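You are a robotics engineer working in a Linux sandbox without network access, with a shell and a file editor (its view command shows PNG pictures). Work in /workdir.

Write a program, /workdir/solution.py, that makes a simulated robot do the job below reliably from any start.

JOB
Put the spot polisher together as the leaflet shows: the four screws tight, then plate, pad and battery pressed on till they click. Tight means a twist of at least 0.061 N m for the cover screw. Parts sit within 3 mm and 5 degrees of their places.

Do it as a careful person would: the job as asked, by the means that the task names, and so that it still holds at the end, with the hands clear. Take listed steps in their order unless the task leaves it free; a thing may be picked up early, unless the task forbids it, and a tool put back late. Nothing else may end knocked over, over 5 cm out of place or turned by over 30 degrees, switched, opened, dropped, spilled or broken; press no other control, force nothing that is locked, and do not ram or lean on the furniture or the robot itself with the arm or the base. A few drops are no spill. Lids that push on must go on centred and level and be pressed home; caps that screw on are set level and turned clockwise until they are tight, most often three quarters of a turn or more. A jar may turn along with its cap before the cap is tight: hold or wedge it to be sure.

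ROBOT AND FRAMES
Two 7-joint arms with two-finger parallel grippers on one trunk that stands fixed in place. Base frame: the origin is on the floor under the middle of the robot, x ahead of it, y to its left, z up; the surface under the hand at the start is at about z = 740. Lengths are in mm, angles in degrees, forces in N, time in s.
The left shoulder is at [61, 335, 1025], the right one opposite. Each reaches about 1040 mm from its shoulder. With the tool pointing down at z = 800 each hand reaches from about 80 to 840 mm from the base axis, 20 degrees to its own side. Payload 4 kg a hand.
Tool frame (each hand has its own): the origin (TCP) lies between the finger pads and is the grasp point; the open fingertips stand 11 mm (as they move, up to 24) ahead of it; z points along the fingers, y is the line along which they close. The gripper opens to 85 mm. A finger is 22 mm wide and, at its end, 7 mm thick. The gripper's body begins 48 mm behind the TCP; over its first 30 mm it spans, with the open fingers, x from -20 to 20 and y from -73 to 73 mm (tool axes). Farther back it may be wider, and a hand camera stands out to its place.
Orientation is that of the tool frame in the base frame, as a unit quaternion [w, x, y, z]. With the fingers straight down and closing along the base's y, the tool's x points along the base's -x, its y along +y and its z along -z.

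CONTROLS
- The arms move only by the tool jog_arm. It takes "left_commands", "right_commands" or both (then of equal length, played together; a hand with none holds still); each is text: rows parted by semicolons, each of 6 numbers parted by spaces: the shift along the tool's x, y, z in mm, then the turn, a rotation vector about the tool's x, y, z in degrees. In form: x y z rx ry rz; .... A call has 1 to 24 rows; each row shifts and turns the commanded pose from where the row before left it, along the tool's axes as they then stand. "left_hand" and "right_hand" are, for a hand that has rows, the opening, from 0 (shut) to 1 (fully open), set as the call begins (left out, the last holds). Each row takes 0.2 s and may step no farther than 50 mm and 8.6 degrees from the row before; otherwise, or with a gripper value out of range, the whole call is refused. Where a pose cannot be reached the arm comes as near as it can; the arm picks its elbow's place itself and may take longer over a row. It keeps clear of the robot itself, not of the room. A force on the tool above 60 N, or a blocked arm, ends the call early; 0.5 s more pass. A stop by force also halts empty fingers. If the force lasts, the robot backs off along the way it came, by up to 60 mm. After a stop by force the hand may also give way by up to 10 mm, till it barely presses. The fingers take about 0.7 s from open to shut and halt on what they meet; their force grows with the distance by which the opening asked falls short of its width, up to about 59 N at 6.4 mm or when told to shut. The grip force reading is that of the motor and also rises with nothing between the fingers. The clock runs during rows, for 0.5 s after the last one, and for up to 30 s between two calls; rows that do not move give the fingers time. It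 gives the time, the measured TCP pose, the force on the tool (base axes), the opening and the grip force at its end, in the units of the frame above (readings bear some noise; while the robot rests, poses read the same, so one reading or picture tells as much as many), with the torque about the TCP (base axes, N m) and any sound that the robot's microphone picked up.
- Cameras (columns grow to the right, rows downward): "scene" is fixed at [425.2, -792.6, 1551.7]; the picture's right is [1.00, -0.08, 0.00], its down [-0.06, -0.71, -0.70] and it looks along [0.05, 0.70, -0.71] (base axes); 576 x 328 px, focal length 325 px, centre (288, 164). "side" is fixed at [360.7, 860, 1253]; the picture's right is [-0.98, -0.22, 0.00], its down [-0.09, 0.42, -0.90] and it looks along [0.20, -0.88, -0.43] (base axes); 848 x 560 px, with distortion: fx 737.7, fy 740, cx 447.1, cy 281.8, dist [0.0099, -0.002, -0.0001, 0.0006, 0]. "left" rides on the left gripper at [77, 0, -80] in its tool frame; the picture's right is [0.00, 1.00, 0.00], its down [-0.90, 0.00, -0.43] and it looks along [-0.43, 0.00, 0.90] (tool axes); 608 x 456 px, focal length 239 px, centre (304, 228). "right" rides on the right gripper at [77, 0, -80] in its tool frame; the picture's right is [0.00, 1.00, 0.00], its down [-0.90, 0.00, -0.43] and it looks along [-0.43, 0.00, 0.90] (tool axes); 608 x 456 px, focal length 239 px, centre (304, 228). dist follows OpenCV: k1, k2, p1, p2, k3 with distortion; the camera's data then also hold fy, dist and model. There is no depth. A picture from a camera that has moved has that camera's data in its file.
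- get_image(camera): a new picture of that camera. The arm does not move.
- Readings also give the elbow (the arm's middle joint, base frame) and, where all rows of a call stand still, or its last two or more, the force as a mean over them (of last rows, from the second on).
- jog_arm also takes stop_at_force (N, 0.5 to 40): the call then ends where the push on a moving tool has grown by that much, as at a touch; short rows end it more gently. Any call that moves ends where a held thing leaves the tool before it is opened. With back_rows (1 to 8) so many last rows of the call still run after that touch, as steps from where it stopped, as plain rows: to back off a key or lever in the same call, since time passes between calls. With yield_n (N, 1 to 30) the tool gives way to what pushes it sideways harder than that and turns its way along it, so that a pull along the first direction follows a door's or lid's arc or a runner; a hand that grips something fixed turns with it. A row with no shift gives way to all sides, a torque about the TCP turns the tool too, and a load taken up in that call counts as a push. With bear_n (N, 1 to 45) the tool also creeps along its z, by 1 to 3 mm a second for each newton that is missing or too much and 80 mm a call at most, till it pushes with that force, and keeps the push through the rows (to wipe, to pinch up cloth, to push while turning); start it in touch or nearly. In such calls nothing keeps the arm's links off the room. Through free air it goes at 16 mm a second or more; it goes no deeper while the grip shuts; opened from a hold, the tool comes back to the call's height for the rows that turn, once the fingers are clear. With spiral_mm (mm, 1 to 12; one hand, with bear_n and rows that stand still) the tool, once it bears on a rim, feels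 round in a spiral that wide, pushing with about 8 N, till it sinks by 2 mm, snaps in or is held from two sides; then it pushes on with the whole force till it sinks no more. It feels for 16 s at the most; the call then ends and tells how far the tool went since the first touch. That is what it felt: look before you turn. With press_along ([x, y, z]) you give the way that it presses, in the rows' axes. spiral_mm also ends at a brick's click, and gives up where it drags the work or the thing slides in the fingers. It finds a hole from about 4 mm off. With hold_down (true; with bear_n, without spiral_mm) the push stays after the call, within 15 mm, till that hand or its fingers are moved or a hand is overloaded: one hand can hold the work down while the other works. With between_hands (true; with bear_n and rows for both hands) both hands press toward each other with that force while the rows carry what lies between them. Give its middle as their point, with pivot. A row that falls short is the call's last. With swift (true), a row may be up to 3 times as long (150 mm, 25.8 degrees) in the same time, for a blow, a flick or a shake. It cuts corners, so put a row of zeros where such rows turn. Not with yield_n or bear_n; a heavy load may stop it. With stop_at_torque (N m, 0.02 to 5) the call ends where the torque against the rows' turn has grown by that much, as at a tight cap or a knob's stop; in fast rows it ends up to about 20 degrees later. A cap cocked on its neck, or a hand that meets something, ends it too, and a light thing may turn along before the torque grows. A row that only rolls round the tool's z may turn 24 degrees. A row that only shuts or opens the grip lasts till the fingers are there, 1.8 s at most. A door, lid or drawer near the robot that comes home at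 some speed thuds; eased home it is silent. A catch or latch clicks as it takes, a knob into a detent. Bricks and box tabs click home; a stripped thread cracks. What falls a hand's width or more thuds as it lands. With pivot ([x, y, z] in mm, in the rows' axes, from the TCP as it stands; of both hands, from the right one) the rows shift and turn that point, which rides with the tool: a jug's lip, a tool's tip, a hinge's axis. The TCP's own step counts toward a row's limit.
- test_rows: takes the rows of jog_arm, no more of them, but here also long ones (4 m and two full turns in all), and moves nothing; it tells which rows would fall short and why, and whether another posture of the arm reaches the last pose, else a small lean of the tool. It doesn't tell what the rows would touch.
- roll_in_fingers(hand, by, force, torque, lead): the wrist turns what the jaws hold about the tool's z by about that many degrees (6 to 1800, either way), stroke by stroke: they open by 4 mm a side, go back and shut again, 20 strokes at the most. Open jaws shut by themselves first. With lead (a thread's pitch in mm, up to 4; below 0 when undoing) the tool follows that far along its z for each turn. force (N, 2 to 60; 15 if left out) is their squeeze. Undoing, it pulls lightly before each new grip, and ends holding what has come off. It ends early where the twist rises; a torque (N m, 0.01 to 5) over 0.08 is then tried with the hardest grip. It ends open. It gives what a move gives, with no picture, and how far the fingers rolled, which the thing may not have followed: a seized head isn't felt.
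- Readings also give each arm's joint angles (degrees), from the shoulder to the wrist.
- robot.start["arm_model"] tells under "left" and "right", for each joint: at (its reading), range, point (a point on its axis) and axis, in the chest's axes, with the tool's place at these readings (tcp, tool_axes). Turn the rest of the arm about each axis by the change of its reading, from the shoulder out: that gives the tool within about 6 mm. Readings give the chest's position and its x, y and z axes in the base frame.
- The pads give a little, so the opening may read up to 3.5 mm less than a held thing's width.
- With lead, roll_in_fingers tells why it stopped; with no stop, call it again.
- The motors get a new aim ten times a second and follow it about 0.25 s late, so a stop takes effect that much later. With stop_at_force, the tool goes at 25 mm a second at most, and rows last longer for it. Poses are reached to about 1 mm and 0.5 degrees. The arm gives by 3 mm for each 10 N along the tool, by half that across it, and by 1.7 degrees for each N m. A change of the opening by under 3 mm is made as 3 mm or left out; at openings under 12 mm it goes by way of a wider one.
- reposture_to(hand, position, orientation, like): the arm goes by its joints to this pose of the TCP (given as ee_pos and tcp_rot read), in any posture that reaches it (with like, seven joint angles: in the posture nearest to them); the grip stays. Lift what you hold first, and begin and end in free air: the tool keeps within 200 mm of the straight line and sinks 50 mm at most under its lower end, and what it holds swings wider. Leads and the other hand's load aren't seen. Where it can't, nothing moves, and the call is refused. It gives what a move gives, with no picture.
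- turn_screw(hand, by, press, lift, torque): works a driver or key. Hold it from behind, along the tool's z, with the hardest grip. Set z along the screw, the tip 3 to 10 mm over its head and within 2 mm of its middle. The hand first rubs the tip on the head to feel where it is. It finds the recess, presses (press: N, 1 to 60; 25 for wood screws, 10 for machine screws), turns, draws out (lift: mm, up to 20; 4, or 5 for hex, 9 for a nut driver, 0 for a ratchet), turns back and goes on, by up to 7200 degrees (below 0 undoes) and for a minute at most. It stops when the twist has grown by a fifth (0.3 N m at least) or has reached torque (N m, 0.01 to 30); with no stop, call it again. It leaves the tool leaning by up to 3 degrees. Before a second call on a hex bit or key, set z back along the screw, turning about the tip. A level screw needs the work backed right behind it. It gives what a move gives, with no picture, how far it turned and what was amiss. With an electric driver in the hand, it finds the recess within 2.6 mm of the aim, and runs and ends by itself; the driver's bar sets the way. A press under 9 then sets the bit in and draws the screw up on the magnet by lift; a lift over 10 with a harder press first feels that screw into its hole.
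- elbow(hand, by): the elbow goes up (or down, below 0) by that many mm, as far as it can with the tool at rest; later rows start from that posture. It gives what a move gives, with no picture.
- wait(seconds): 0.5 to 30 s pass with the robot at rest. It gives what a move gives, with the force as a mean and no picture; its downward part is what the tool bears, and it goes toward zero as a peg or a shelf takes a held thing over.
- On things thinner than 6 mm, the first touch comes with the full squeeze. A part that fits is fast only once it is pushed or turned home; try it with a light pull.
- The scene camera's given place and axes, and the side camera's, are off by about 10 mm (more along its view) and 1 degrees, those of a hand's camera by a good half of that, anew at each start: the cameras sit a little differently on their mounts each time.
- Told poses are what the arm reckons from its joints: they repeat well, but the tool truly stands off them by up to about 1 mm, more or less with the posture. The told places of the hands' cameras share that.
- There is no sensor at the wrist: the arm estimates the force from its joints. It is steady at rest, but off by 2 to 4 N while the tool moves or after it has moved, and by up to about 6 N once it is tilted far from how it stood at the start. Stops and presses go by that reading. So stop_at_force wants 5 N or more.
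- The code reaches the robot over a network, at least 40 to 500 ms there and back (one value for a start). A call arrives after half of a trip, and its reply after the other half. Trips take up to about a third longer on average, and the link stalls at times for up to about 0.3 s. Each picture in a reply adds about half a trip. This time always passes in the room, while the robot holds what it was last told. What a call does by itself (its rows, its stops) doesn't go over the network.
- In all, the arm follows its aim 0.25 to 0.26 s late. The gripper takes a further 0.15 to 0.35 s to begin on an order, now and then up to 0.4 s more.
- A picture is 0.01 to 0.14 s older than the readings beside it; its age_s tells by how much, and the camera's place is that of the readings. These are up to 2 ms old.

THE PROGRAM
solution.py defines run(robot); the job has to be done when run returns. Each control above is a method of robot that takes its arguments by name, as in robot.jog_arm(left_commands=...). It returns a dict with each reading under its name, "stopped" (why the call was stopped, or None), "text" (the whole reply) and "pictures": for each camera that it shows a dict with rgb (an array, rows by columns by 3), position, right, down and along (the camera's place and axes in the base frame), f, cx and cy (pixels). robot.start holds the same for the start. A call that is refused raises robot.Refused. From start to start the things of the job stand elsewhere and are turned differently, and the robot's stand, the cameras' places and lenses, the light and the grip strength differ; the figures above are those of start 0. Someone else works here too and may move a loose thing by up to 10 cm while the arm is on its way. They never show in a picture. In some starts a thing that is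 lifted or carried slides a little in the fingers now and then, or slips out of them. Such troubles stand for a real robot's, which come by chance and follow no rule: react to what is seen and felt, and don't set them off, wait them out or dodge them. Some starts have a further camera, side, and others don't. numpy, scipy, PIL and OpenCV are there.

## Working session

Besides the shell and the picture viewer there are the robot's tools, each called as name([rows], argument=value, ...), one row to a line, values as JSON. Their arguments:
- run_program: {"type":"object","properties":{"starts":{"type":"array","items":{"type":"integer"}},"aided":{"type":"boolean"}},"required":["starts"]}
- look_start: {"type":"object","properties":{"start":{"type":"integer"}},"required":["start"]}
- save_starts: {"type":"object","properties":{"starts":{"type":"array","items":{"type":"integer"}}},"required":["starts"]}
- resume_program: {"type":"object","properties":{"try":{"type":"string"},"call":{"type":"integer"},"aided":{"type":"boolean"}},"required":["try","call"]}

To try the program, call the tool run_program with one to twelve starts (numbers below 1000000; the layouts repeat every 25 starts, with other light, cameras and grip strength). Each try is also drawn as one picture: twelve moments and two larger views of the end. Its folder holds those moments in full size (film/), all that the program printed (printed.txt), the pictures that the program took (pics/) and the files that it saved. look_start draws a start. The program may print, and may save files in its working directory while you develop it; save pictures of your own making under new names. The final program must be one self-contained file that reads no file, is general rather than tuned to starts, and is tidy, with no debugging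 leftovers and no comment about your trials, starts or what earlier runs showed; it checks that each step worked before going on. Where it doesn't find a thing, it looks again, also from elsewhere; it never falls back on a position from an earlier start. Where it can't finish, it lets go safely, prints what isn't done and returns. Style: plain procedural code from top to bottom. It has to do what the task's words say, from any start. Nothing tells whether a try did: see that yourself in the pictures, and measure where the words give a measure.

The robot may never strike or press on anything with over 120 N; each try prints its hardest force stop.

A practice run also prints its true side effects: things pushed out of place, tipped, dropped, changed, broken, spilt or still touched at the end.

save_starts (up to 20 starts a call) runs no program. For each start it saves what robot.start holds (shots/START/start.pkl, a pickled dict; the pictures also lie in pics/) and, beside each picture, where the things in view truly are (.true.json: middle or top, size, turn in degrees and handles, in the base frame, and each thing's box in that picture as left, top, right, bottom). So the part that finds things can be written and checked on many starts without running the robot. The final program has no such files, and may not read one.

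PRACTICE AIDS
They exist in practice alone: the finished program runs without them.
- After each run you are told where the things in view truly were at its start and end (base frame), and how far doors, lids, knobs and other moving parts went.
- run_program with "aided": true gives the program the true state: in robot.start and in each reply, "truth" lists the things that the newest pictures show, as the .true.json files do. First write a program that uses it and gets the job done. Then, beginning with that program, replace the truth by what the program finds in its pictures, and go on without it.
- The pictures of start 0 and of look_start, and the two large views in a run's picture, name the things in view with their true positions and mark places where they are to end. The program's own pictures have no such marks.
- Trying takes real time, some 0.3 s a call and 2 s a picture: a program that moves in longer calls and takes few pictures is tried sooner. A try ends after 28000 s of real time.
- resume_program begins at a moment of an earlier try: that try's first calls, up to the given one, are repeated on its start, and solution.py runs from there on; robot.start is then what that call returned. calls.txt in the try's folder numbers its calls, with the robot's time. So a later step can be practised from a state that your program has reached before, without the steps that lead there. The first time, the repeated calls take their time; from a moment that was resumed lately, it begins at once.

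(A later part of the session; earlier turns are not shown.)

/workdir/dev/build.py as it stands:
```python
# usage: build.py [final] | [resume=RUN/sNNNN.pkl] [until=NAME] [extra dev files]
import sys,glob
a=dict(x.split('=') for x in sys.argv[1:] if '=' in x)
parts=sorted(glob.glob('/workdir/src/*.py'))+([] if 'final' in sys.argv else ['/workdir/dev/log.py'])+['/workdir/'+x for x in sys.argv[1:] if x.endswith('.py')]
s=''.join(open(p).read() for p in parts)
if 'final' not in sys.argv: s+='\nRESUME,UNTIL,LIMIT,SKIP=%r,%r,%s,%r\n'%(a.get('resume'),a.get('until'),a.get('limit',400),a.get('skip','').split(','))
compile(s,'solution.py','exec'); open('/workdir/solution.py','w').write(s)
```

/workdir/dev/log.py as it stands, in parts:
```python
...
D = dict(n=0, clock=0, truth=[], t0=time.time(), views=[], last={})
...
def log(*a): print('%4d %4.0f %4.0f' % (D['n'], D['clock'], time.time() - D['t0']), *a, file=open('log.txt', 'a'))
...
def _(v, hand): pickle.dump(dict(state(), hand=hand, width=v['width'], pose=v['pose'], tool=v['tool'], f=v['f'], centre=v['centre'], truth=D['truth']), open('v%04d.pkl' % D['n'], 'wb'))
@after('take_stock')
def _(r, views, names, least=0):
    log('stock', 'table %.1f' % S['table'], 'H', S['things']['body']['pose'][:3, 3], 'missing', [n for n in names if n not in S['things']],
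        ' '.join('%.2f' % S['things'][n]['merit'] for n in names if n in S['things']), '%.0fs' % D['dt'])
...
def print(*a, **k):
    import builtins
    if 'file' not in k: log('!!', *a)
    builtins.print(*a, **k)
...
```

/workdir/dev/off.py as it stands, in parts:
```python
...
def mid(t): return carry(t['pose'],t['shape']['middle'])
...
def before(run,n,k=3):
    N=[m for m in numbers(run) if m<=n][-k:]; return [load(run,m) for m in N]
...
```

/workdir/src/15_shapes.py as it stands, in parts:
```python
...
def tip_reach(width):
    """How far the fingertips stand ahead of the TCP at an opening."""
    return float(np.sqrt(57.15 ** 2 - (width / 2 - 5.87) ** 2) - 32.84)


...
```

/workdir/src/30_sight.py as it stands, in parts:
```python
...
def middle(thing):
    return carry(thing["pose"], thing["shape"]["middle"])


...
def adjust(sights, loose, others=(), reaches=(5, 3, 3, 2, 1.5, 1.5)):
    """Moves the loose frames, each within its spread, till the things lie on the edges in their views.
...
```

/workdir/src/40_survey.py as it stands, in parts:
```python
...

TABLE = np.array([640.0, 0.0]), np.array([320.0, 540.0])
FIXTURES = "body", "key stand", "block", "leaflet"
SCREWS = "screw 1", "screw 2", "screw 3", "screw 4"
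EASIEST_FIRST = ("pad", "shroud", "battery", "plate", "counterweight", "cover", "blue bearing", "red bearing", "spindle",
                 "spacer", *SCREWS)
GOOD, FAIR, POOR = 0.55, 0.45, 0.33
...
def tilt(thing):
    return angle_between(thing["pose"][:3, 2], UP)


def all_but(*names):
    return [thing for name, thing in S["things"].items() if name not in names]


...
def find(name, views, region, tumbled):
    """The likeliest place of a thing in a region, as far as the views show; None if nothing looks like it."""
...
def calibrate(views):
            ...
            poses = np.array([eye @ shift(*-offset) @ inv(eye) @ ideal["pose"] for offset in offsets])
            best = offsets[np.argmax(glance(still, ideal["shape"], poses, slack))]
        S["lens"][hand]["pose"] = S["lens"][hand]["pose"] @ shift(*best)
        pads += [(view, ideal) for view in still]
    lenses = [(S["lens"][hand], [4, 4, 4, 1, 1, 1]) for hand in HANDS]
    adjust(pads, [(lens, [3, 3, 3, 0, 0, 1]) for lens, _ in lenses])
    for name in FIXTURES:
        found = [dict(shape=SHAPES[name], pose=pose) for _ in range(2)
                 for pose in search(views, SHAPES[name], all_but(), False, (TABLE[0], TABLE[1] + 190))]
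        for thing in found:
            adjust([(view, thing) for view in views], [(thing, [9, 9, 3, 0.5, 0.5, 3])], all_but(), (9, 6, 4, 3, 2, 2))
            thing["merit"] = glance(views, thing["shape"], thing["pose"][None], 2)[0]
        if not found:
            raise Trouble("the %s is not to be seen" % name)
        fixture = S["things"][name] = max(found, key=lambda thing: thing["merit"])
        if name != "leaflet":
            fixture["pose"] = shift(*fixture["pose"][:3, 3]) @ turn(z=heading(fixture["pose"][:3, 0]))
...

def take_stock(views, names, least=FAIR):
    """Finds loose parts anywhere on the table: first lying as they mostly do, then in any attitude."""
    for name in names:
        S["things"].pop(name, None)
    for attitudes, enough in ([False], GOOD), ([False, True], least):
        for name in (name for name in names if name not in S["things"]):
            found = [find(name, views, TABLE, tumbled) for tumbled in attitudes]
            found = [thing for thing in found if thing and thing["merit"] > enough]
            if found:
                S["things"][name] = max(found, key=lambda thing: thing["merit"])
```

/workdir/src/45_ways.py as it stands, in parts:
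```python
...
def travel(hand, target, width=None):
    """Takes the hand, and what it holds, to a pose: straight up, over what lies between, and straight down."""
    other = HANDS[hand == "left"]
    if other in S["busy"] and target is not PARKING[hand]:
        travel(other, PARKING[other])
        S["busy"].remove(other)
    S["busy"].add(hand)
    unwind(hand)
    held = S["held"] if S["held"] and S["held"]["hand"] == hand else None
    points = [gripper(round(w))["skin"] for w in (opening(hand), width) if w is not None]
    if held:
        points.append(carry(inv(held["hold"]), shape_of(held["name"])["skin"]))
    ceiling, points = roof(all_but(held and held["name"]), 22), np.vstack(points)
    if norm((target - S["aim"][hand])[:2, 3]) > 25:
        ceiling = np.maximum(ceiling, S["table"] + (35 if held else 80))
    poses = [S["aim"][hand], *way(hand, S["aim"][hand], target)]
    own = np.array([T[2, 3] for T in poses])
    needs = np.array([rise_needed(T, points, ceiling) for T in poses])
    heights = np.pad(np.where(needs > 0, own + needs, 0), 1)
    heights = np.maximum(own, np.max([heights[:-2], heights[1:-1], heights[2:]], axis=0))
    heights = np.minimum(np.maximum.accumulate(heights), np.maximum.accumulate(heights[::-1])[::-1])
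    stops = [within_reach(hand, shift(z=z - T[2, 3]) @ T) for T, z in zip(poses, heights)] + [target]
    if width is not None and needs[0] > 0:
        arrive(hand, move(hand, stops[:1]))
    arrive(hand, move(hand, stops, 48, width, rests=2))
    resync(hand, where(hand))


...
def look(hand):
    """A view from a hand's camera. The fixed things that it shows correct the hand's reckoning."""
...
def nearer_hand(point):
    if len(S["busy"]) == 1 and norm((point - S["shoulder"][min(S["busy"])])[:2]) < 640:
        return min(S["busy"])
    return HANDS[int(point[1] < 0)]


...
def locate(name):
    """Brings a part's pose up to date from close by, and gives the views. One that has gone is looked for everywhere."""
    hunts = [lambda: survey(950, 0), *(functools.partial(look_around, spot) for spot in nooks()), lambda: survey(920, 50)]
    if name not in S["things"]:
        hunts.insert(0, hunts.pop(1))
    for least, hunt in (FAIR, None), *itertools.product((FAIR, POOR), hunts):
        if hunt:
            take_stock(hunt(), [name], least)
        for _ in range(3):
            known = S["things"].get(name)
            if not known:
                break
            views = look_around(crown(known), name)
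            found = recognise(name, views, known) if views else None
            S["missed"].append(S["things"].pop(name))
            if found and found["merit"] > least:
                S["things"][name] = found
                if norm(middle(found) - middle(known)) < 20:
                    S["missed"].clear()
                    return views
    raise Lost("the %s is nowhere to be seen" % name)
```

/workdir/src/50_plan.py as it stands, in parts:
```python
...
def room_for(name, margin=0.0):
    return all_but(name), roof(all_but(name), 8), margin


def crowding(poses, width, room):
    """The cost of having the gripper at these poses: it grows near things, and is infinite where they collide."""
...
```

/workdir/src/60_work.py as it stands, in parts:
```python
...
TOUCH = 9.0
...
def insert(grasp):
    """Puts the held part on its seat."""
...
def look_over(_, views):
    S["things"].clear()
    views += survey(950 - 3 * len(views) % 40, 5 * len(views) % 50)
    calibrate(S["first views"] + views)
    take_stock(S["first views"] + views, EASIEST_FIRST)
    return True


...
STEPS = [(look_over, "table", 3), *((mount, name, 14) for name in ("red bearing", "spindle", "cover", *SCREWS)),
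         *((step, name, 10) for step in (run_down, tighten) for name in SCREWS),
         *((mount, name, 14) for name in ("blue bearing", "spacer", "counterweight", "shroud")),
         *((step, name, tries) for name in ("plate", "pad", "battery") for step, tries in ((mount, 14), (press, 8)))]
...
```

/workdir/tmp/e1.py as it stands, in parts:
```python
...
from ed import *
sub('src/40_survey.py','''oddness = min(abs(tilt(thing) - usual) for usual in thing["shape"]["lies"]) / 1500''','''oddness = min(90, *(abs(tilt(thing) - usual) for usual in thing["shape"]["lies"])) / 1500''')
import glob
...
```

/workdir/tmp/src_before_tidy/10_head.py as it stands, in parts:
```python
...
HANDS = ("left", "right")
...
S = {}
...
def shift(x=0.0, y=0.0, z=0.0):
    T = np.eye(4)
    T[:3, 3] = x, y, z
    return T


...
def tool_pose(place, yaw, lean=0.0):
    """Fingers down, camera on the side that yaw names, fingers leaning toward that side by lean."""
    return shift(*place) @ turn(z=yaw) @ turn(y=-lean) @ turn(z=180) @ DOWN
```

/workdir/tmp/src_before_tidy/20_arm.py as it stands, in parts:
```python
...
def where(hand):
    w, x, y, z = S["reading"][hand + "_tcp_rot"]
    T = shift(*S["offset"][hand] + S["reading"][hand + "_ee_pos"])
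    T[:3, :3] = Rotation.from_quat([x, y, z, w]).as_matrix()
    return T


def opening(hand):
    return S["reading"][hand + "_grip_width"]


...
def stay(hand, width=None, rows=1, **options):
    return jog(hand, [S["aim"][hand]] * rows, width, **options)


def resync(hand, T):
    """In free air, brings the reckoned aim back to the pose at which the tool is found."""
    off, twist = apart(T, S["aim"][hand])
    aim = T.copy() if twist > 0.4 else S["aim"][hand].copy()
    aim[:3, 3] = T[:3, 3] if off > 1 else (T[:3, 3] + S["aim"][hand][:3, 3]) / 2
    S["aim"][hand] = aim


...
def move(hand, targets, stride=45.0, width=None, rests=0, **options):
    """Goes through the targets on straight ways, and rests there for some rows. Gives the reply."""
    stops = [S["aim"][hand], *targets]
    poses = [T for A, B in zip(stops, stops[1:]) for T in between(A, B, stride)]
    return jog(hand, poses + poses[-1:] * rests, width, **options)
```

```bash
cd /workdir && cp -r src tmp/src_before38 && python3 - <<'E'
import sys; sys.path.insert(0,'dev'); from ed import *
sub('src/40_survey.py','''TABLE = np.array([640.0, 0.0]), np.array([320.0, 540.0])
''','''WORK_AREA = np.array([640.0, 0.0]), np.array([320.0, 540.0])
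TABLE = WORK_AREA[0], np.array([420.0, 690.0])
''')
sub('src/40_survey.py','(TABLE[0], TABLE[1] + 190))]','(WORK_AREA[0], WORK_AREA[1] + 190))]')
sub('src/40_survey.py','''def take_stock(views, names, least=FAIR):
    """Finds loose parts anywhere on the table: first''','''def take_stock(views, names, regions, least):
    """Finds loose parts anywhere in the regions: first''')
sub('src/40_survey.py','find(name, views, TABLE, tumbled) for tumbled in attitudes]','find(name, views, region, tumbled) for tumbled in attitudes for region in regions]')
sub('src/45_ways.py','take_stock(hunt(), [name], least)','take_stock(hunt(), [name], (WORK_AREA, TABLE), least)')
sub('src/60_work.py','take_stock(S["first views"] + views, EASIEST_FIRST)','take_stock(S["first views"] + views, EASIEST_FIRST, [WORK_AREA], FAIR)')
sub('src/45_ways.py','move(hand, stops, 48, width, rests=2)','move(hand, stops, 25 if held else 48, width, rests=2)')
sub('dev/log.py','def _(r, views, names, least=0):','def _(r, views, names, regions, least=0):')
E
grep -n "TABLE" src/*.py; cat > tmp/hunt.py <<'E'
exec(open('dev/off.py').read())
V=before('037_start147',78,12)
for k in range(3):
    t=time.time(); take_stock(V,['red bearing'],(WORK_AREA,TABLE),FAIR); x=S['things'].get('red bearing'); print(x and (mid(x),tilt(x),x['merit']),time.time()-t)
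print([ (t['centre'],t['tilt']) for v in V for t in v['truth'] if 'red' in t['name']][:2])
# false positives: look for things that are removed from the picture's knowledge but exist elsewhere
for name in ('spacer','screw 1','screw 4','spindle','blue bearing'):
    old=S['things'].get(name); S['things'].pop(name,None)
    for tumbled in (False,True):
        x=find(name,V,TABLE,tumbled); print(name,tumbled,x and (mid(x),round(tilt(x)),round(x['merit'],2)))
    if old: S['things'][name]=old
E
python3 tmp/hunt.py
```

```text
src/40_survey.py:6:TABLE = WORK_AREA[0], np.array([420.0, 690.0])
src/40_survey.py:54:    found = [thing for thing in found if (np.abs(middle(thing)[:2] - TABLE[0]) < TABLE[1]).all()
src/45_ways.py:210:            take_stock(hunt(), [name], (WORK_AREA, TABLE), least)
(array([286.36,  41.73, 746.16]), np.float64(0.00362370513186531), np.float64(0.7371800926589842)) 2.1969785690307617
(array([286.34,  41.73, 746.13]), np.float64(0.00362370513186531), np.float64(0.7321286284369347)) 1.652273178100586
(array([286.34,  41.74, 746.15]), np.float64(0.0036237055341769627), np.float64(0.7370130083327383)) 1.8170552253723145
[]
spacer False (array([ 804.9 , -202.09,  744.69]), 0, np.float64(0.8))
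spacer True (array([ 804.9 , -202.06,  744.69]), 0, np.float64(0.81))
screw 1 False (array([ 759.59, -185.91,  743.78]), 84, np.float64(0.69))
screw 1 True (array([ 759.59, -185.87,  743.79]), 84, np.float64(0.7))
screw 4 False (array([539.67, 612.82, 743.88]), 84, np.float64(0.33))
screw 4 True (array([606.65, 597.23, 746.19]), 97, np.float64(0.5))
spindle False (array([795.58,  11.  , 779.77]), 0, np.float64(0.72))
spindle True (array([795.6 ,  10.99, 779.75]), 0, np.float64(0.71))
blue bearing False (array([475.92,  15.7 , 747.36]), 0, np.float64(0.78))
blue bearing True (array([475.92,  15.7 , 747.34]), 0, np.float64(0.76))
```

```bash
cd /workdir && python3 - <<'E'
import sys; sys.path.insert(0,'dev'); from ed import *
sub('src/40_survey.py','''def take_stock(views, names, regions, least):
    """Finds loose parts anywhere in the regions: first''','''def take_stock(views, names, region, least):
    """Finds loose parts anywhere in a region: first''')
sub('src/40_survey.py','find(name, views, region, tumbled) for tumbled in attitudes for region in regions]','find(name, views, region, tumbled) for tumbled in attitudes]')
sub('src/45_ways.py','''    for least, hunt in (FAIR, None), *itertools.product((FAIR, POOR), hunts):
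        if hunt:
            take_stock(hunt(), [name], (WORK_AREA, TABLE), least)''','''    rounds = (WORK_AREA, FAIR), (TABLE, FAIR), (WORK_AREA, POOR)
    for (region, least), hunt in (rounds[0], None), *itertools.product(rounds, hunts):
        if hunt:
            take_stock(hunt(), [name], region, least)''')
sub('src/60_work.py','EASIEST_FIRST, [WORK_AREA], FAIR)','EASIEST_FIRST, WORK_AREA, FAIR)')
E
python3 dev/lg.py 037_start134 940 1100 | cut -c1-230; awk '$1>=955 && $1<=1090' runs/037_start134/jogs.txt | grep "_hand': 0.37" | cut -c1-260
```

```text
940 2213  press aim [627.6 190.9 883.8] at [630.6 189.4 902.3] F [-1.64, 0.86, 27.62]
941 2214  press aim [627.1 191.2 880.8] at [630.5 189.3 902.2] F [-1.71, 1.49, 31.65]
942 2215  heard snap
942 2215  press aim [626.6 191.5 877.8] at [630.5 189.8 901.3] F [-1.91, 0.97, 33.7]
949 2226  seen plate 3v 0.74 [630. 189.7 869.8] t 0.5 yaw 30.1 | err [0. -0.3 0.8] T 0 yaw 47.0 2s
949 2226 == mount pad
957 2239  seen pad 3v 0.81 [480.2 -19.3 751.4] t 0.0 yaw 157.4 | err [-0.8 -0.3 0.4] T 0 yaw 147.0 2s
957 2239  plan left w32 pitch0 lean0 x0.0 d8.8 o76/68 c1.7 [630. 189.6 879.8] 0s
963 2254  took merit 0.93 w 34.0 g 9.9 short [0. 0. -0.] offset [-0.6 0.1 0.7]
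964 2256  STOP stopped in row 5 (left hand): the held thing left the tool; the commanded pose is now the measured one
964 2256 !! the pad slipped out; trying again
973 2267  seen pad 3v 0.81 [509.8 20.5 751.6] t 0.0 yaw 163.9 | err [-0.2 -0.5 0.6] T 0 yaw 139.0 2s
982 2280  seen pad 3v 0.76 [510. 20.1 751.4] t 0.0 yaw -84.1 | err [-0. -0.9 0.4] T 0 yaw 139.0 2s
982 2280  plan left w32 pitch0 lean0 x0.0 d8.8 o76/68 c1.7 [630. 189.6 879.8] 0s
989 2296 !! the fingers did not close on the pad as they should; trying again
998 2308  seen pad 3v 0.70 [510.5 19.7 751.1] t 0.0 yaw -79.9 | err [-0.5 -0.3 0.1] T 0 yaw 139.0 2s
998 2308  plan left w32 pitch0 lean0 x0.0 d8.8 o76/68 c1.7 [630. 189.6 879.8] 0s
1005 2321 !! the fingers did not close on the pad as they should; trying again
1014 2333  seen pad 3v 0.81 [509.5 18.7 751.3] t 0.0 yaw -79.7 | err [-0.5 -1.3 0.3] T 0 yaw 141.0 2s
1014 2333  plan left w32 pitch0 lean0 x0.0 d8.8 o76/68 c1.7 [630. 189.6 879.8] 0s
1020 2348 !! the pad slipped out; trying again
1021 2349  STOP stopped in row 1 (left hand): the held thing left the tool; the commanded pose is now the measured one
1021 2349 !! the left arm was stopped: stopped in row 1 (left hand): the held thing left the tool; the commanded pose is now the measured one; trying again
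1030 2362  seen pad 3v 0.78 [510.1 18.3 751.2] t 0.0 yaw -79.4 | err [0.1 0.3 0.2] T 0 yaw 132.0 2s
1030 2362  plan left w32 pitch0 lean0 x0.0 d8.8 o76/68 c1.8 [630. 189.6 879.8] 0s
1037 2377 !! the fingers did not close on the pad as they should; trying again
1046 2390  seen pad 3v 0.68 [509.8 17.9 751.] t 0.0 yaw -79.2 | err [-0.2 -0.1 0.] T 0 yaw 130.0 2s
1046 2390  plan left w32 pitch0 lean0 x0.0 d6.3 o76/68 c1.5 [630. 189.6 879.8] 0s
1053 2404 !! the fingers did not close on the pad as they should; trying again
1062 2416  seen pad 3v 0.77 [509.9 17.5 751.1] t 0.0 yaw -21.1 | err [-0.1 -0.5 0.1] T 0 yaw 130.0 2s
1062 2416  plan left w32 pitch0 lean0 x0.0 d8.8 o76/68 c2.1 [630. 189.6 879.8] 0s
1070 2434 !! the fingers did not close on the pad as they should; trying again
1079 2447  seen pad 3v 0.74 [510. 18. 751.1] t 0.0 yaw -20.5 | err [-0. -1. 0.1] T 0 yaw 129.0 2s
1079 2447  plan left w32 pitch0 lean0 x0.0 d8.8 o76/68 c2.3 [630. 189.6 879.8] 1s
1085 2460  took merit 0.92 w 34.0 g 11.3 short [0. 0. 0.] offset [-0.8 -0.1 0.1]
1088 2468  hold slid [-0. -0. 0.] [0. 0. 0.] w 34.0 g 12.0 offset [0.3 1.2 -1.2] [630.4 192.1 905.3] t 0.0 yaw 90.0 | err [0.4 1.1 1.3] T 0 yaw -121.0
1089 2470  lower from 16 high 3.8 [0.9 -0.5] F [-0.6, -0.5, -0.2] STOPF
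1097 2483  seen pad 3v 0.77 [629.8 189.5 890.7] t 0.7 yaw 90.0 | err [-0.2 -0.5 0.7] T 0 yaw -127.0 2s
1097 2483 == press pad
962 left 1 [0. 0. 0. 0. 0. 0.] {'left_hand': 0.3764705882352941} aim0 [480.  -18.8 766.1] -> [480.4 -18.6 767.5] F [-0.4, 1.5, 3.4] w 34.0 9.8 J [ 52.  51.  22.  85. -23.  48. -60.] 
987 left 1 [0. 0. 0. 0. 0. 0.] {'left_hand': 0.3764705882352941} aim0 [509.9  20.1 766.1] -> [510.7  19.7 767.9] F [-0.3, 0.5, 4.5] w 32.8 18.1 J [35. 50.  1. 84. -1. 46.  6.] 
1003 left 1 [0. 0. 0. 0. 0. 0.] {'left_hand': 0.3764705882352941} aim0 [509.8  19.8 765.8] -> [509.5  19.2 767.7] F [0.3, -0.4, 4.3] w 32.8 18.6 J [ 29.  50. -10.  84.  11.  46.  38.] 
1019 left 1 [0. 0. 0. 0. 0. 0.] {'left_hand': 0.3764705882352941} aim0 [510.2  19.  766. ] -> [510.3  18.9 768.7] F [-0.1, 2.1, 3.8] w 32.3 14.8 J [ 38.  50.   7.  85.  -8.  46. -24.] 
1035 left 1 [0. 0. 0. 0. 0. 0.] {'left_hand': 0.3764705882352941} aim0 [509.4  18.3 765.9] -> [509.8  18.  767.1] F [1.0, 0.4, 0.2] w 32.1 0.0 J [ 22.  52. -22.  84.  23.  48.  73.] 
1051 left 1 [0. 0. 0. 0. 0. 0.] {'left_hand': 0.3764705882352941} aim0 [509.8  17.4 768.2] -> [509.4  17.6 768.8] F [1.0, 1.2, -0.3] w 31.2 40.9 J [ 47.  51.  22.  85. -23.  48. -88.] 
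1068 left 1 [0. 0. 0. 0. 0. 0.] {'left_hand': 0.3764705882352941} aim0 [509.3  17.8 765.8] -> [510.4  17.2 768.7] F [0.0, 1.3, 4.8] w 28.0 26.5 J [ 20.  53. -26.  83.  28.  50. 101.] 
1084 left 1 [0. 0. 0. 0. 0. 0.] {'left_hand': 0.3764705882352941} aim0 [509.1  18.4 765.7] -> [510.   18.  768.3] F [0.2, 0.1, 4.8] w 34.4 11.8 J [  53.   53.   33.   85.  -34.   52. -109.] 
```

```bash
cd /workdir && cat tmp/pads.py; python3 tmp/pads.py | cut -c1-200 | tail -40
```

```text
import glob,re,os
for run in sorted(glob.glob('runs/0[123]*')):
    if not os.path.exists(run+'/log.txt') or run[5:8]<'019': continue
    on=False; out=[]
    for l in open(run+'/log.txt'):
        if ' == ' in l: on='mount pad' in l
        if not on: continue
        m=re.search(r'plan (\w+)( \w+)? w\d+ pitch(\S+) lean\d+ x(\S+) d(\S+)',l)
        if m: out.append('| p%s d%s'%(m[3],m[5]))
        m=re.search(r'took merit \S+ w (\S+) g (\S+)',l)
        if m: out.append('w%s g%s'%(m[1],m[2]))
        m=re.search(r'hold slid.* w (\S+) g (\S+)',l)
        if m: out.append('-> w%s g%s'%(m[1],m[2]))
        if '!!' in l: out.append(l.split('!!')[1].strip()[:24].upper())
    if out: print(run[5:],' '.join(out))
019_start0 | p10 d6.3 w33.6 g8.7 -> w33.6 g9.4
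019_start4 | p0 d8.8 w34.0 g9.8 -> w34.0 g9.6
021_start5 | p0 d8.8 w33.7 g7.6 -> w33.7 g7.3
021_start7 | p0 d8.8 w32.0 g9.4 -> w32.0 g9.8
021_start9 | p0 d8.8 w33.6 g11.4 -> w33.6 g11.1
024_start12 | p0 d8.8 w34.4 g8.8 -> w34.4 g9.3
024_start14 | p0 d8.8 w34.0 g5.7 -> w34.0 g6.3
024_start22 | p0 d8.8 w34.9 g26.0 THE PAD SLIPPED OUT; TRY | p0 d8.8 w31.6 g11.8 -> w31.6 g12.1
027_start101 | p10 d6.3 w34.5 g8.6 -> w34.5 g8.8
027_start103 | p0 d8.8 w34.8 g7.1 -> w34.8 g6.9
027_start108 | p0 d8.8 w33.6 g8.7 -> w33.6 g9.2
027_start110 | p0 d8.8 w34.0 g9.5 -> w34.0 g10.0
027_start115 | p0 d8.8 w34.6 g6.9 -> w34.6 g7.2
030_start113 | p10 d6.3 w29.2 g37.1 THE PAD SLIPPED OUT; TRY
030_start116 | p0 d8.8 w34.0 g7.2 -> w34.0 g7.8
030_start117 | p0 d8.8 w32.8 g7.7 -> w32.3 g9.0
030_start118 | p20 d4.3 w34.1 g9.4 -> w34.1 g8.7
030_start119 | p0 d8.8 w34.4 g9.5 -> w34.4 g9.2 | p0 d6.3 w34.4 g10.2 -> w34.4 g10.2
030_start121 | p0 d8.8 w34.5 g7.9 -> w34.5 g7.5 | p0 d6.3 w34.5 g9.2 -> w34.5 g9.3
030_start124 | p10 d6.3 w34.4 g8.3 -> w34.4 g8.4
035_start113 | p-160 d1.2 w33.7 g7.3 THE RIGHT ARM WAS STOPPE | p0 d8.8 THE FINGERS DID NOT CLOS | p0 d8.8 w31.4 g11.8 -> w31.4 g12.1
036_start126 | p10 d6.3 w34.1 g7.3 -> w34.1 g7.2
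036_start136 | p10 d6.3 w33.9 g6.3 -> w33.9 g6.7
036_start141 | p0 d8.8 w34.0 g7.8 -> w34.0 g7.7
037_start130 | p0 d8.8 w33.5 g7.9 -> w33.5 g8.1
037_start134 | p0 d8.8 w34.0 g9.9 THE PAD SLIPPED OUT; TRY | p0 d8.8 THE FINGERS DID NOT CLOS | p0 d8.8 THE FINGERS DID NOT CLOS | p0 d8.8 THE PAD SLIPPED OUT; TRY THE LEFT ARM WAS STOPPED | p0 d8.8 T
037_start137 | p0 d8.8 w34.6 g9.4 -> w34.6 g9.3
```

```bash
cd /workdir && cat > tmp/x_pad.py <<'E'


def padtest(name, notes):
    for rep in range(3):
        views = locate('pad')
        thing = S['things']['pad']; c = middle(thing)
        hand = nearer_hand(c) if rep else HANDS[int(c[1] < 0)]
        for k, (seq, low) in enumerate([((32,), 2), ((38,), 2), ((44,), 2), ((50, 44, 38, 32), 2), ((32,), 6), ((38,), 6), ((26,), 2), ((50, 44, 38), 6)]):
            yaws = [y for y in range(-90, 91, 15) if np.isfinite(crowding([tool_pose((*c[:2], S['table'] + low + tip_reach(32)), y)], 76, room_for('pad')))]
            yaw = yaws[(5 * k + 3 * rep) % len(yaws)]
            T = tool_pose((*c[:2], S['table'] + low + tip_reach(seq[-1])), yaw)
            travel(hand, shift(z=35) @ T, 76)
            v = look(hand); adjust([(v, thing)], [(thing, [3, 3, 0.2, 0.2, 0.2, 1.5])], all_but('pad'), (6, 4, 3, 2, 1.5)); c = middle(thing)
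            T = tool_pose((*c[:2], S['table'] + low + tip_reach(seq[-1])), yaw)
            move(hand, [T], 10, rests=2, stop_at_force=TOUCH)
            out = []
            for w in seq:
                r = stay(hand, w); out.append('%.1f/%.1f' % (opening(hand), S['reading'][hand + '_grip_force']))
            r = move(hand, [shift(z=12) @ T], 8, rests=3); up = '%.1f/%.1f %s' % (opening(hand), S['reading'][hand + '_grip_force'], (r['stopped'] or '')[-70:-40])
            v = look(hand); t = [t for t in D['truth'] if t['name'] == 'spot pad']
            move(hand, [T], 8, rests=1)
            stay(hand, 76); move(hand, [shift(z=35) @ T], 12, rests=1); resync(hand, where(hand))
            log('PAD', seq, low, 'yaw', yaw, out, 'up', up, t and (t[0]['centre'][2], t[0]['yaw'], t[0]['tilt']))
    return True
STEPS[1:] = [(padtest, 'pad', 1)]
E
python3 dev/build.py limit=2000 tmp/x_pad.py
```

```text
(no output)
```

run_program(starts=[134,113,22,117], aided=true)

```text
start 134: the program ran to its end; ended at 501 s after 292 calls; force stops 1, the hardest at 60 N; side effects: none; picture: runs/038_start134/film.png
truly, at the start (base frame, mm): small red bearing middle [663.0, 353.0, 746.0], turned -107.0 degrees; spindle gear middle [501.0, -171.0, 780.0], turned -27.0 degrees; gear cover middle [690.0, 424.0, 751.0], turned 7.0 degrees; large blue bearing middle [759.0, 275.0, 747.0], turned -16.0 degrees; spindle spacer middle [528.0, 102.0, 744.0], turned -113.0 degrees; brass counterweight middle [760.0, 148.0, 746.0], turned 136.0 degrees; head shroud middle [501.0, 247.0, 761.0], turned 95.0 degrees; cover screw middle [605.0, -335.0, 743.0], turned 18.0 degrees; cover screw middle [809.0, -74.0, 743.0], turned 4.0 degrees; cover screw middle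 [777.0, -305.0, 743.0], turned 84.0 degrees; backing plate middle [903.0, 369.0, 755.0], turned -16.0 degrees; spot pad middle [481.0, -19.0, 751.0], turned 147.0 degrees; slim battery pack middle [830.0, -194.0, 771.0], turned 162.0 degrees; tee hex key middle [655.0, -245.0, 797.0], turned -90.0 degrees
truly, at the end (base frame, mm): small red bearing middle [663.0, 353.0, 746.0], turned -107.0 degrees; spindle gear middle [501.0, -171.0, 780.0], turned -27.0 degrees; gear cover middle [690.0, 424.0, 751.0], turned 7.0 degrees; large blue bearing middle [759.0, 275.0, 747.0], turned -16.0 degrees; spindle spacer middle [528.0, 102.0, 744.0], turned -113.0 degrees; brass counterweight middle [760.0, 148.0, 746.0], turned 136.0 degrees; head shroud middle [501.0, 247.0, 761.0], turned 95.0 degrees; cover screw middle [605.0, -335.0, 743.0], turned 18.0 degrees; cover screw middle [809.0, -74.0, 743.0], turned 4.0 degrees; cover screw middle [777.0, -305.0, 743.0], turned 84.0 degrees; backing plate middle [903.0, 369.0, 755.0], turned -16.0 degrees; spot pad middle [487.0, -12.0, 751.0], turned 135.0 degrees; slim battery pack middle [830.0, -194.0, 771.0], turned 162.0 degrees; tee hex key middle [655.0, -245.0, 797.0], turned -90.0 degrees
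The spot polisher is assembled.

start 113: the program ran to its end; ended at 415 s after 223 calls; force stops 0; side effects: none; picture: runs/038_start113/film.png
truly, at the start (base frame, mm): small red bearing middle [709.0, 388.0, 746.0], turned -102.0 degrees; spindle gear middle [661.0, -297.0, 780.0], turned 60.0 degrees; gear cover middle [713.0, 463.0, 751.0], turned -76.0 degrees; large blue bearing middle [731.0, 281.0, 747.0], turned 94.0 degrees; spindle spacer middle [680.0, 302.0, 744.0], turned -35.0 degrees; brass counterweight middle [554.0, 308.0, 746.0], turned 174.0 degrees; head shroud middle [463.0, 277.0, 761.0], turned -131.0 degrees; cover screw middle [667.0, -142.0, 743.0], turned -36.0 degrees; cover screw middle [520.0, -144.0, 743.0], turned 108.0 degrees; cover screw middle [367.0, 11.0, 743.0], turned -87.0 degrees; cover screw middle [415.0, -70.0, 743.0], turned -170.0 degrees; backing plate middle [712.0, 84.0, 755.0], turned 153.0 degrees; spot pad middle [708.0, -13.0, 751.0], turned 99.0 degrees; slim battery pack middle [458.0, 47.0, 769.0], turned -170.0 degrees; tee hex key middle [605.0, -245.0, 797.0], turned -90.0 degrees
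truly, at the end (base frame, mm): small red bearing middle [709.0, 388.0, 746.0], turned -102.0 degrees; spindle gear middle [661.0, -297.0, 780.0], turned 60.0 degrees; gear cover middle [713.0, 463.0, 751.0], turned -76.0 degrees; large blue bearing middle [731.0, 281.0, 747.0], turned 94.0 degrees; spindle spacer middle [680.0, 302.0, 744.0], turned -35.0 degrees; brass counterweight middle [554.0, 308.0, 746.0], turned 174.0 degrees; head shroud middle [463.0, 277.0, 761.0], turned -131.0 degrees; cover screw middle [667.0, -142.0, 743.0], turned -36.0 degrees; cover screw middle [520.0, -144.0, 743.0], turned 108.0 degrees; cover screw middle [367.0, 11.0, 743.0], turned -87.0 degrees; cover screw middle [415.0, -70.0, 743.0], turned -170.0 degrees; backing plate middle [712.0, 84.0, 755.0], turned 153.0 degrees; spot pad middle [738.0, 22.0, 751.0], turned 80.0 degrees; slim battery pack middle [458.0, 47.0, 769.0], turned -170.0 degrees; tee hex key middle [605.0, -245.0, 797.0], turned -90.0 degrees
the left arm was stopped: out of reach; trying again
Stopped: the work on the pad does not check out. Not done: padtest pad.

start 22: the program ran to its end; ended at 526 s after 296 calls; force stops 0; side effects: none; picture: runs/038_start22/film.png
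truly, at the start (base frame, mm): small red bearing middle [759.0, 133.0, 746.0], turned 58.0 degrees; spindle gear middle [796.0, 12.0, 780.0], turned -54.0 degrees; gear cover middle [676.0, 131.0, 751.0], turned -160.0 degrees; large blue bearing middle [476.0, 16.0, 747.0], turned -90.0 degrees; spindle spacer middle [805.0, -202.0, 744.0], turned 175.0 degrees; brass counterweight middle [529.0, 204.0, 746.0], turned 64.0 degrees; head shroud middle [599.0, 296.0, 761.0], turned 54.0 degrees; cover screw middle [737.0, -14.0, 743.0], turned -2.0 degrees; cover screw middle [810.0, -272.0, 743.0], turned 18.0 degrees; cover screw middle [706.0, -341.0, 754.0], turned -151.0 degrees; cover screw middle [760.0, -185.0, 743.0], turned 17.0 degrees; backing plate middle [695.0, -82.0, 755.0], turned 149.0 degrees; spot pad middle [456.0, -139.0, 751.0], turned -8.0 degrees; slim battery pack middle [580.0, -495.0, 769.0], turned -78.0 degrees; tee hex key middle [605.0, -395.0, 797.0], turned -90.0 degrees
truly, at the end (base frame, mm): small red bearing middle [759.0, 133.0, 746.0], turned 58.0 degrees; spindle gear middle [796.0, 12.0, 780.0], turned -54.0 degrees; gear cover middle [676.0, 131.0, 751.0], turned -160.0 degrees; large blue bearing middle [476.0, 16.0, 747.0], turned -90.0 degrees; spindle spacer middle [805.0, -202.0, 744.0], turned 175.0 degrees; brass counterweight middle [529.0, 204.0, 746.0], turned 64.0 degrees; head shroud middle [599.0, 296.0, 761.0], turned 54.0 degrees; cover screw middle [737.0, -14.0, 743.0], turned -2.0 degrees; cover screw middle [810.0, -272.0, 743.0], turned 18.0 degrees; cover screw middle [706.0, -341.0, 754.0], turned -151.0 degrees; cover screw middle [760.0, -185.0, 743.0], turned 17.0 degrees; backing plate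 middle [695.0, -82.0, 755.0], turned 149.0 degrees; spot pad middle [453.0, -139.0, 767.0], turned 9.0 degrees; slim battery pack middle [580.0, -495.0, 769.0], turned -78.0 degrees; tee hex key middle [605.0, -395.0, 797.0], turned -90.0 degrees
The spot polisher is assembled.

start 117: the program ran to its end; ended at 592 s after 291 calls; force stops 0; side effects: none; picture: runs/038_start117/film.png
truly, at the start (base frame, mm): small red bearing middle [450.0, 175.0, 746.0], turned -123.0 degrees; spindle gear middle [860.0, -106.0, 754.0], turned 106.0 degrees; gear cover middle [743.0, 415.0, 751.0], turned 54.0 degrees; large blue bearing middle [464.0, 128.0, 747.0], turned 19.0 degrees; spindle spacer middle [704.0, 296.0, 744.0], turned -123.0 degrees; brass counterweight middle [832.0, 214.0, 746.0], turned 96.0 degrees; head shroud middle [528.0, 63.0, 761.0], turned -101.0 degrees; cover screw middle [866.0, -3.0, 743.0], turned 16.0 degrees; cover screw middle [671.0, -343.0, 743.0], turned -135.0 degrees; cover screw middle [587.0, -340.0, 743.0], turned -60.0 degrees; cover screw middle [884.0, -173.0, 743.0], turned -109.0 degrees; backing plate middle [769.0, -5.0, 755.0], turned -15.0 degrees; spot pad middle [460.0, -201.0, 751.0], turned 64.0 degrees; slim battery pack middle [447.0, -11.0, 769.0], turned 80.0 degrees; tee hex key middle [655.0, -245.0, 797.0], turned -90.0 degrees
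truly, at the end (base frame, mm): small red bearing middle [450.0, 175.0, 746.0], turned -123.0 degrees; spindle gear middle [860.0, -106.0, 754.0], turned 106.0 degrees; gear cover middle [743.0, 415.0, 751.0], turned 54.0 degrees; large blue bearing middle [464.0, 128.0, 747.0], turned 19.0 degrees; spindle spacer middle [704.0, 296.0, 744.0], turned -123.0 degrees; brass counterweight middle [832.0, 214.0, 746.0], turned 96.0 degrees; head shroud middle [528.0, 63.0, 761.0], turned -101.0 degrees; cover screw middle [866.0, -3.0, 743.0], turned 16.0 degrees; cover screw middle [671.0, -343.0, 743.0], turned -135.0 degrees; cover screw middle [587.0, -340.0, 743.0], turned -60.0 degrees; cover screw middle [884.0, -173.0, 743.0], turned -109.0 degrees; backing plate middle [769.0, -5.0, 755.0], turned -15.0 degrees; spot pad middle [465.0, -200.0, 767.0], turned 57.0 degrees; slim battery pack middle [447.0, -11.0, 769.0], turned 80.0 degrees; tee hex key middle [655.0, -245.0, 797.0], turned -90.0 degrees
The spot polisher is assembled.
```

```bash
cd /workdir && for s in 134 113 22 117; do echo == $s; grep "PAD\|STOP\|!!" runs/038_start$s/log.txt | cut -c15-170; done
```

```text
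== 134
 PAD (32,) 2 yaw -90 ['28.8/29.1'] up 36.0/20.8  (758.0, 144.0, 0)
 PAD (38,) 2 yaw -15 ['39.2/6.1'] up 39.2/5.6  (761.0, 144.0, 0)
 PAD (44,) 2 yaw 60 ['43.5/3.8'] up 43.5/3.5  (761.0, 143.0, 0)
 PAD (50, 44, 38, 32) 2 yaw -60 ['49.1/1.6', '42.4/4.2', '39.2/6.6', '43.3/5.4'] up 34.4/11.4  (764.0, 139.0, 2)
 PAD (32,) 6 yaw 15 ['28.8/27.6'] up 36.0/23.7  (760.0, 142.0, 0)
       STOP stopped in row 3 (right hand): the held thing left the tool; the commanded pose is now the measured one
 PAD (38,) 6 yaw 90 ['37.9/23.8'] up 39.2/6.4 e held thing left the tool; th (762.0, 139.0, 0)
 PAD (26,) 2 yaw -30 ['28.4/24.4'] up 29.3/21.8  (760.0, 135.0, 0)
 PAD (50, 44, 38) 6 yaw 45 ['47.6/2.1', '42.8/4.0', '39.6/6.5'] up 39.2/5.4  (762.0, 135.0, 0)
       STOP stopped in row 3 (right hand): the held thing left the tool; the commanded pose is now the measured one
 PAD (32,) 2 yaw -45 ['29.3/33.9'] up 33.6/15.6  (759.0, 136.0, 0)
 PAD (38,) 2 yaw 30 ['39.2/4.7'] up 39.2/5.5  (761.0, 135.0, 0)
 PAD (44,) 2 yaw -90 ['44.8/3.0'] up 44.4/2.5  (761.0, 135.0, 0)
       STOP stopped in row 1 (right hand): the held thing left the tool; the commanded pose is now the measured one
       STOP stopped in row 1 (right hand): the held thing left the tool; the commanded pose is now the measured one
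       STOP stopped in row 3 (right hand): the held thing left the tool; the commanded pose is now the measured one
 PAD (50, 44, 38, 32) 2 yaw -15 ['49.1/1.5', '42.4/4.1', '45.6/27.8', '36.0/18.7'] up 32.8/10.1  (759.0, 136.0, 0)
 PAD (32,) 6 yaw 60 ['34.0/9.7'] up 33.2/11.0  (761.0, 135.0, 0)
 PAD (38,) 6 yaw -60 ['31.6/16.0'] up 38.8/5.3  (763.0, 135.0, 0)
 PAD (26,) 2 yaw 15 ['29.3/29.0'] up 30.0/22.1  (761.0, 135.0, 0)
       STOP stopped in row 1 (right hand): the held thing left the tool; the commanded pose is now the measured one
 PAD (50, 44, 38) 6 yaw 90 ['50.4/2.2', '43.3/3.5', '36.0/7.7'] up 36.0/7.1  (761.0, 135.0, 1)
 PAD (32,) 2 yaw 0 ['30.0/36.6'] up 31.2/32.6  (761.0, 135.0, 0)
       STOP stopped in row 1 (right hand): the held thing left the tool; the commanded pose is now the measured one
 PAD (38,) 2 yaw 75 ['46.1/26.6'] up 37.9/9.5  (758.0, 136.0, 17)
 PAD (44,) 2 yaw -45 ['44.8/3.8'] up 44.8/2.5  (762.0, 136.0, 0)
 PAD (50, 44, 38, 32) 2 yaw 30 ['50.0/1.3', '41.2/4.6', '33.2/23.1', '28.0/26.3'] up 33.2/11.3  (763.0, 135.0, 0)
 PAD (32,) 6 yaw -90 ['34.0/10.2'] up 33.2/10.4  (761.0, 135.0, 0)
 PAD (38,) 6 yaw -15 ['39.2/5.6'] up 37.7/6.7  (757.0, 135.0, 0)
 PAD (26,) 2 yaw 60 ['30.0/18.8'] up 28.8/21.5  (761.0, 135.0, 0)
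       STOP stopped in row 3 (right hand): the force on the tool passed its limit at 60 N (the readings are from after the stop); the commanded pose is now 
 PAD (50, 44, 38) 6 yaw -60 ['49.6/2.6', '42.0/3.8', '38.8/2.2'] up 39.2/6.5  (752.0, 135.0, 1)
 !! The spot polisher is assembled.
== 113
 PAD (32,) 2 yaw -90 ['31.8/11.0'] up 31.4/10.7  (761.0, 103.0, 0)
 PAD (38,) 2 yaw -15 ['38.1/26.4'] up 38.1/6.1  (764.0, 102.0, 0)
 PAD (44,) 2 yaw 60 ['43.3/2.2'] up 43.3/2.0  (761.0, 103.0, 0)
       STOP stopped in row 1 (right hand): the held thing left the tool; the commanded pose is now the measured one
 PAD (50, 44, 38, 32) 2 yaw -60 ['48.5/1.6', '48.5/19.8', '37.7/4.7', '31.8/9.4'] up 31.8/9.2  (765.0, 105.0, 0)
 PAD (32,) 6 yaw 15 ['35.5/5.6'] up 27.8/25.4  (757.0, 105.0, 1)
 PAD (38,) 6 yaw 90 ['38.9/4.4'] up 38.9/4.0  (760.0, 105.0, 0)
 PAD (26,) 2 yaw -30 ['28.1/23.8'] up 28.5/18.3  (760.0, 105.0, 0)
 PAD (50, 44, 38) 6 yaw 45 ['48.1/2.0', '42.9/2.6', '37.4/5.8'] up 36.6/6.5  (761.0, 105.0, 0)
 PAD (32,) 2 yaw -45 ['31.4/12.3'] up 31.4/12.1  (761.0, 105.0, 0)
 PAD (38,) 2 yaw 30 ['38.9/3.9'] up 38.9/3.6  (762.0, 105.0, 0)
 PAD (44,) 2 yaw -90 ['41.4/2.7'] up 41.4/2.8  (762.0, 105.0, 0)
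       STOP stopped in row 1 (right hand): the held thing left the tool; the commanded pose is now the measured one
       STOP stopped in row 5 (right hand): the held thing left the tool; the commanded pose is now the measured one
 PAD (50, 44, 38, 32) 2 yaw -15 ['48.5/1.3', '46.2/23.2', '40.0/15.0', '31.8/13.1'] up 31.4/19.5 e held thing left the tool; th (767.0, 131.0, 66)
 PAD (32,) 6 yaw 60 ['31.8/13.9'] up 31.8/11.5  (777.0, 165.0, 90)
 PAD (38,) 6 yaw -60 ['37.7/0.1'] up 37.7/0.1  (767.0, 146.0, 90)
 PAD (26,) 2 yaw 15 ['25.9/0.2'] up 25.9/0.0  (767.0, 5.0, 90)
 PAD (50, 44, 38) 6 yaw 90 ['50.0/0.0', '44.0/0.1', '38.1/0.0'] up 38.1/0.0  (751.0, 80.0, 0)
 !! the left arm was stopped: out of reach; trying again
 !! Stopped: the work on the pad does not check out. Not done: padtest pad.
== 22
 PAD (32,) 2 yaw -90 ['34.0/9.3'] up 33.2/9.8  (761.0, -10.0, 0)
 PAD (38,) 2 yaw -15 ['31.6/15.8'] up 37.9/5.1  (764.0, -8.0, 1)
 PAD (44,) 2 yaw 60 ['42.4/4.0'] up 42.4/3.2  (762.0, -9.0, 0)
       STOP stopped in row 1 (right hand): the held thing left the tool; the commanded pose is now the measured one
       STOP stopped in row 1 (right hand): the held thing left the tool; the commanded pose is now the measured one
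 PAD (50, 44, 38, 32) 2 yaw -60 ['50.4/2.1', '48.0/1.8', '37.2/5.7', '33.2/10.0'] up 33.2/9.6  (763.0, -15.0, 0)
 PAD (32,) 6 yaw 15 ['32.3/14.2'] up 32.1/12.6  (758.0, -14.0, 0)
 PAD (38,) 6 yaw 90 ['38.8/5.0'] up 38.8/4.5  (761.0, -15.0, 0)
 PAD (26,) 2 yaw -30 ['28.0/23.0'] up 28.8/18.6  (761.0, -15.0, 0)
       STOP stopped in row 2 (right hand): the held thing left the tool; the commanded pose is now the measured one
 PAD (50, 44, 38) 6 yaw 45 ['48.9/1.8', '41.6/4.8', '38.8/11.7'] up 45.2/29.8 e held thing left the tool; th (756.0, -15.0, 0)
 PAD (32,) 2 yaw -45 ['33.6/11.7'] up 33.6/9.4  (761.0, -15.0, 0)
 PAD (38,) 2 yaw 30 ['32.8/19.5'] up 38.8/4.3  (764.0, -15.0, 0)
       STOP stopped in row 1 (right hand): the held thing left the tool; the commanded pose is now the measured one
 PAD (44,) 2 yaw -90 ['44.4/6.7'] up 43.5/2.7  (763.0, -15.0, 0)
       STOP stopped in row 5 (right hand): the held thing left the tool; the commanded pose is now the measured one
 PAD (50, 44, 38, 32) 2 yaw -15 ['49.6/1.4', '43.3/4.3', '37.7/6.0', '32.3/12.0'] up 60.8/0.2 e held thing left the tool; th (768.0, -27.0, 89)
 PAD (32,) 6 yaw 60 ['32.8/10.4'] up 41.6/0.0  (767.0, -30.0, 90)
 PAD (38,) 6 yaw -60 ['37.7/0.1'] up 37.7/0.1  (767.0, -40.0, 90)
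 PAD (26,) 2 yaw 15 ['26.5/0.2'] up 26.5/0.1  (767.0, 3.0, 90)
       STOP stopped in row 1 (right hand): the held thing left the tool; the commanded pose is now the measured one
 PAD (50, 44, 38) 6 yaw 90 ['51.2/3.2', '43.5/2.5', '37.7/4.8'] up 37.9/6.7  (767.0, 0.0, 90)
 PAD (32,) 2 yaw 0 ['32.3/0.1'] up 32.3/0.1  (767.0, 0.0, 90)
       STOP stopped in row 3 (right hand): the held thing left the tool; the commanded pose is now the measured one
 PAD (38,) 2 yaw 75 ['32.1/15.3'] up 37.9/5.8  (768.0, -8.0, 83)
 PAD (44,) 2 yaw -45 ['44.0/0.2'] up 44.0/0.0  (768.0, -12.0, 90)
 PAD (50, 44, 38, 32) 2 yaw 30 ['50.0/0.1', '44.0/0.0', '37.9/0.0', '32.1/0.1'] up 32.1/0.1  (767.0, 11.0, 90)
 PAD (32,) 6 yaw -90 ['28.4/24.7'] up 33.2/12.9  (776.0, 5.0, 89)
 PAD (38,) 6 yaw -15 ['37.7/0.1'] up 37.7/0.2  (767.0, 4.0, 90)
 PAD (26,) 2 yaw 60 ['28.4/18.3'] up 28.8/16.4  (777.0, 10.0, 90)
       STOP stopped in row 1 (right hand): the held thing left the tool; the commanded pose is now the measured one
 PAD (50, 44, 38) 6 yaw -60 ['51.2/1.8', '42.0/4.1', '37.2/5.9'] up 37.2/5.9  (778.0, 9.0, 90)
 !! The spot polisher is assembled.
== 117
 PAD (32,) 2 yaw -90 ['32.8/10.0'] up 33.6/8.1  (761.0, 66.0, 0)
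 PAD (38,) 2 yaw -15 ['38.8/4.1'] up 38.8/4.3  (762.0, 64.0, 0)
 PAD (44,) 2 yaw 60 ['44.4/2.1'] up 44.4/2.3  (761.0, 65.0, 0)
 PAD (50, 44, 38, 32) 2 yaw -60 ['48.4/1.3', '44.4/2.4', '38.4/5.2', '32.1/23.4'] up 33.6/8.7  (762.0, 67.0, 0)
 PAD (32,) 6 yaw 15 ['33.6/8.1'] up 33.6/8.0  (761.0, 64.0, 0)
 PAD (38,) 6 yaw 90 ['39.2/6.6'] up 38.8/4.3  (762.0, 65.0, 0)
 PAD (26,) 2 yaw -30 ['28.4/21.3'] up 28.8/20.6  (761.0, 68.0, 0)
       STOP stopped in row 1 (right hand): the held thing left the tool; the commanded pose is now the measured one
 PAD (50, 44, 38) 6 yaw 45 ['48.0/1.4', '42.4/3.1', '45.6/27.7'] up 38.4/4.0  (763.0, 64.0, 0)
 PAD (32,) 2 yaw -45 ['33.6/7.7'] up 33.6/7.7  (761.0, 61.0, 0)
 PAD (38,) 2 yaw 30 ['39.6/6.4'] up 38.8/4.0  (762.0, 61.0, 0)
 PAD (44,) 2 yaw -90 ['44.4/2.4'] up 44.4/2.7  (761.0, 61.0, 0)
 PAD (50, 44, 38, 32) 2 yaw -15 ['50.4/1.7', '41.2/3.1', '34.0/31.1', '32.3/7.9'] up 32.3/8.2  (762.0, 60.0, 0)
 PAD (32,) 6 yaw 60 ['33.6/9.6'] up 33.2/8.7  (761.0, 60.0, 0)
 PAD (38,) 6 yaw -60 ['38.8/4.5'] up 38.8/4.5  (761.0, 60.0, 0)
 PAD (26,) 2 yaw 15 ['28.8/16.0'] up 28.0/18.1  (761.0, 60.0, 0)
 PAD (50, 44, 38) 6 yaw 90 ['47.6/2.4', '43.3/3.0', '32.1/20.4'] up 36.8/5.3  (751.0, 61.0, 0)
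       STOP stopped in row 5 (right hand): the held thing left the tool; the commanded pose is now the measured one
 PAD (32,) 2 yaw 0 ['31.6/27.9'] up 32.8/3.9 e held thing left the tool; th (766.0, 44.0, 56)
 PAD (38,) 2 yaw 75 ['38.8/4.9'] up 39.2/4.5  (777.0, 0.0, 90)
 PAD (44,) 2 yaw -45 ['43.5/0.3'] up 43.5/0.0  (768.0, -18.0, 90)
 PAD (50, 44, 38, 32) 2 yaw 30 ['49.6/0.1', '43.5/0.1', '37.7/0.0', '31.6/0.0'] up 31.6/0.0  (767.0, 11.0, 90)
 PAD (32,) 6 yaw -90 ['34.0/7.8'] up 34.0/7.8  (777.0, 9.0, 90)
 PAD (38,) 6 yaw -15 ['37.9/0.0'] up 37.9/0.1  (767.0, 9.0, 90)
 PAD (26,) 2 yaw 60 ['25.6/0.1'] up 25.6/0.0  (767.0, 53.0, 90)
 PAD (50, 44, 38) 6 yaw -60 ['50.0/1.3', '43.3/2.2', '36.4/5.7'] up 36.4/5.6  (778.0, 57.0, 90)
 !! The spot polisher is assembled.
```

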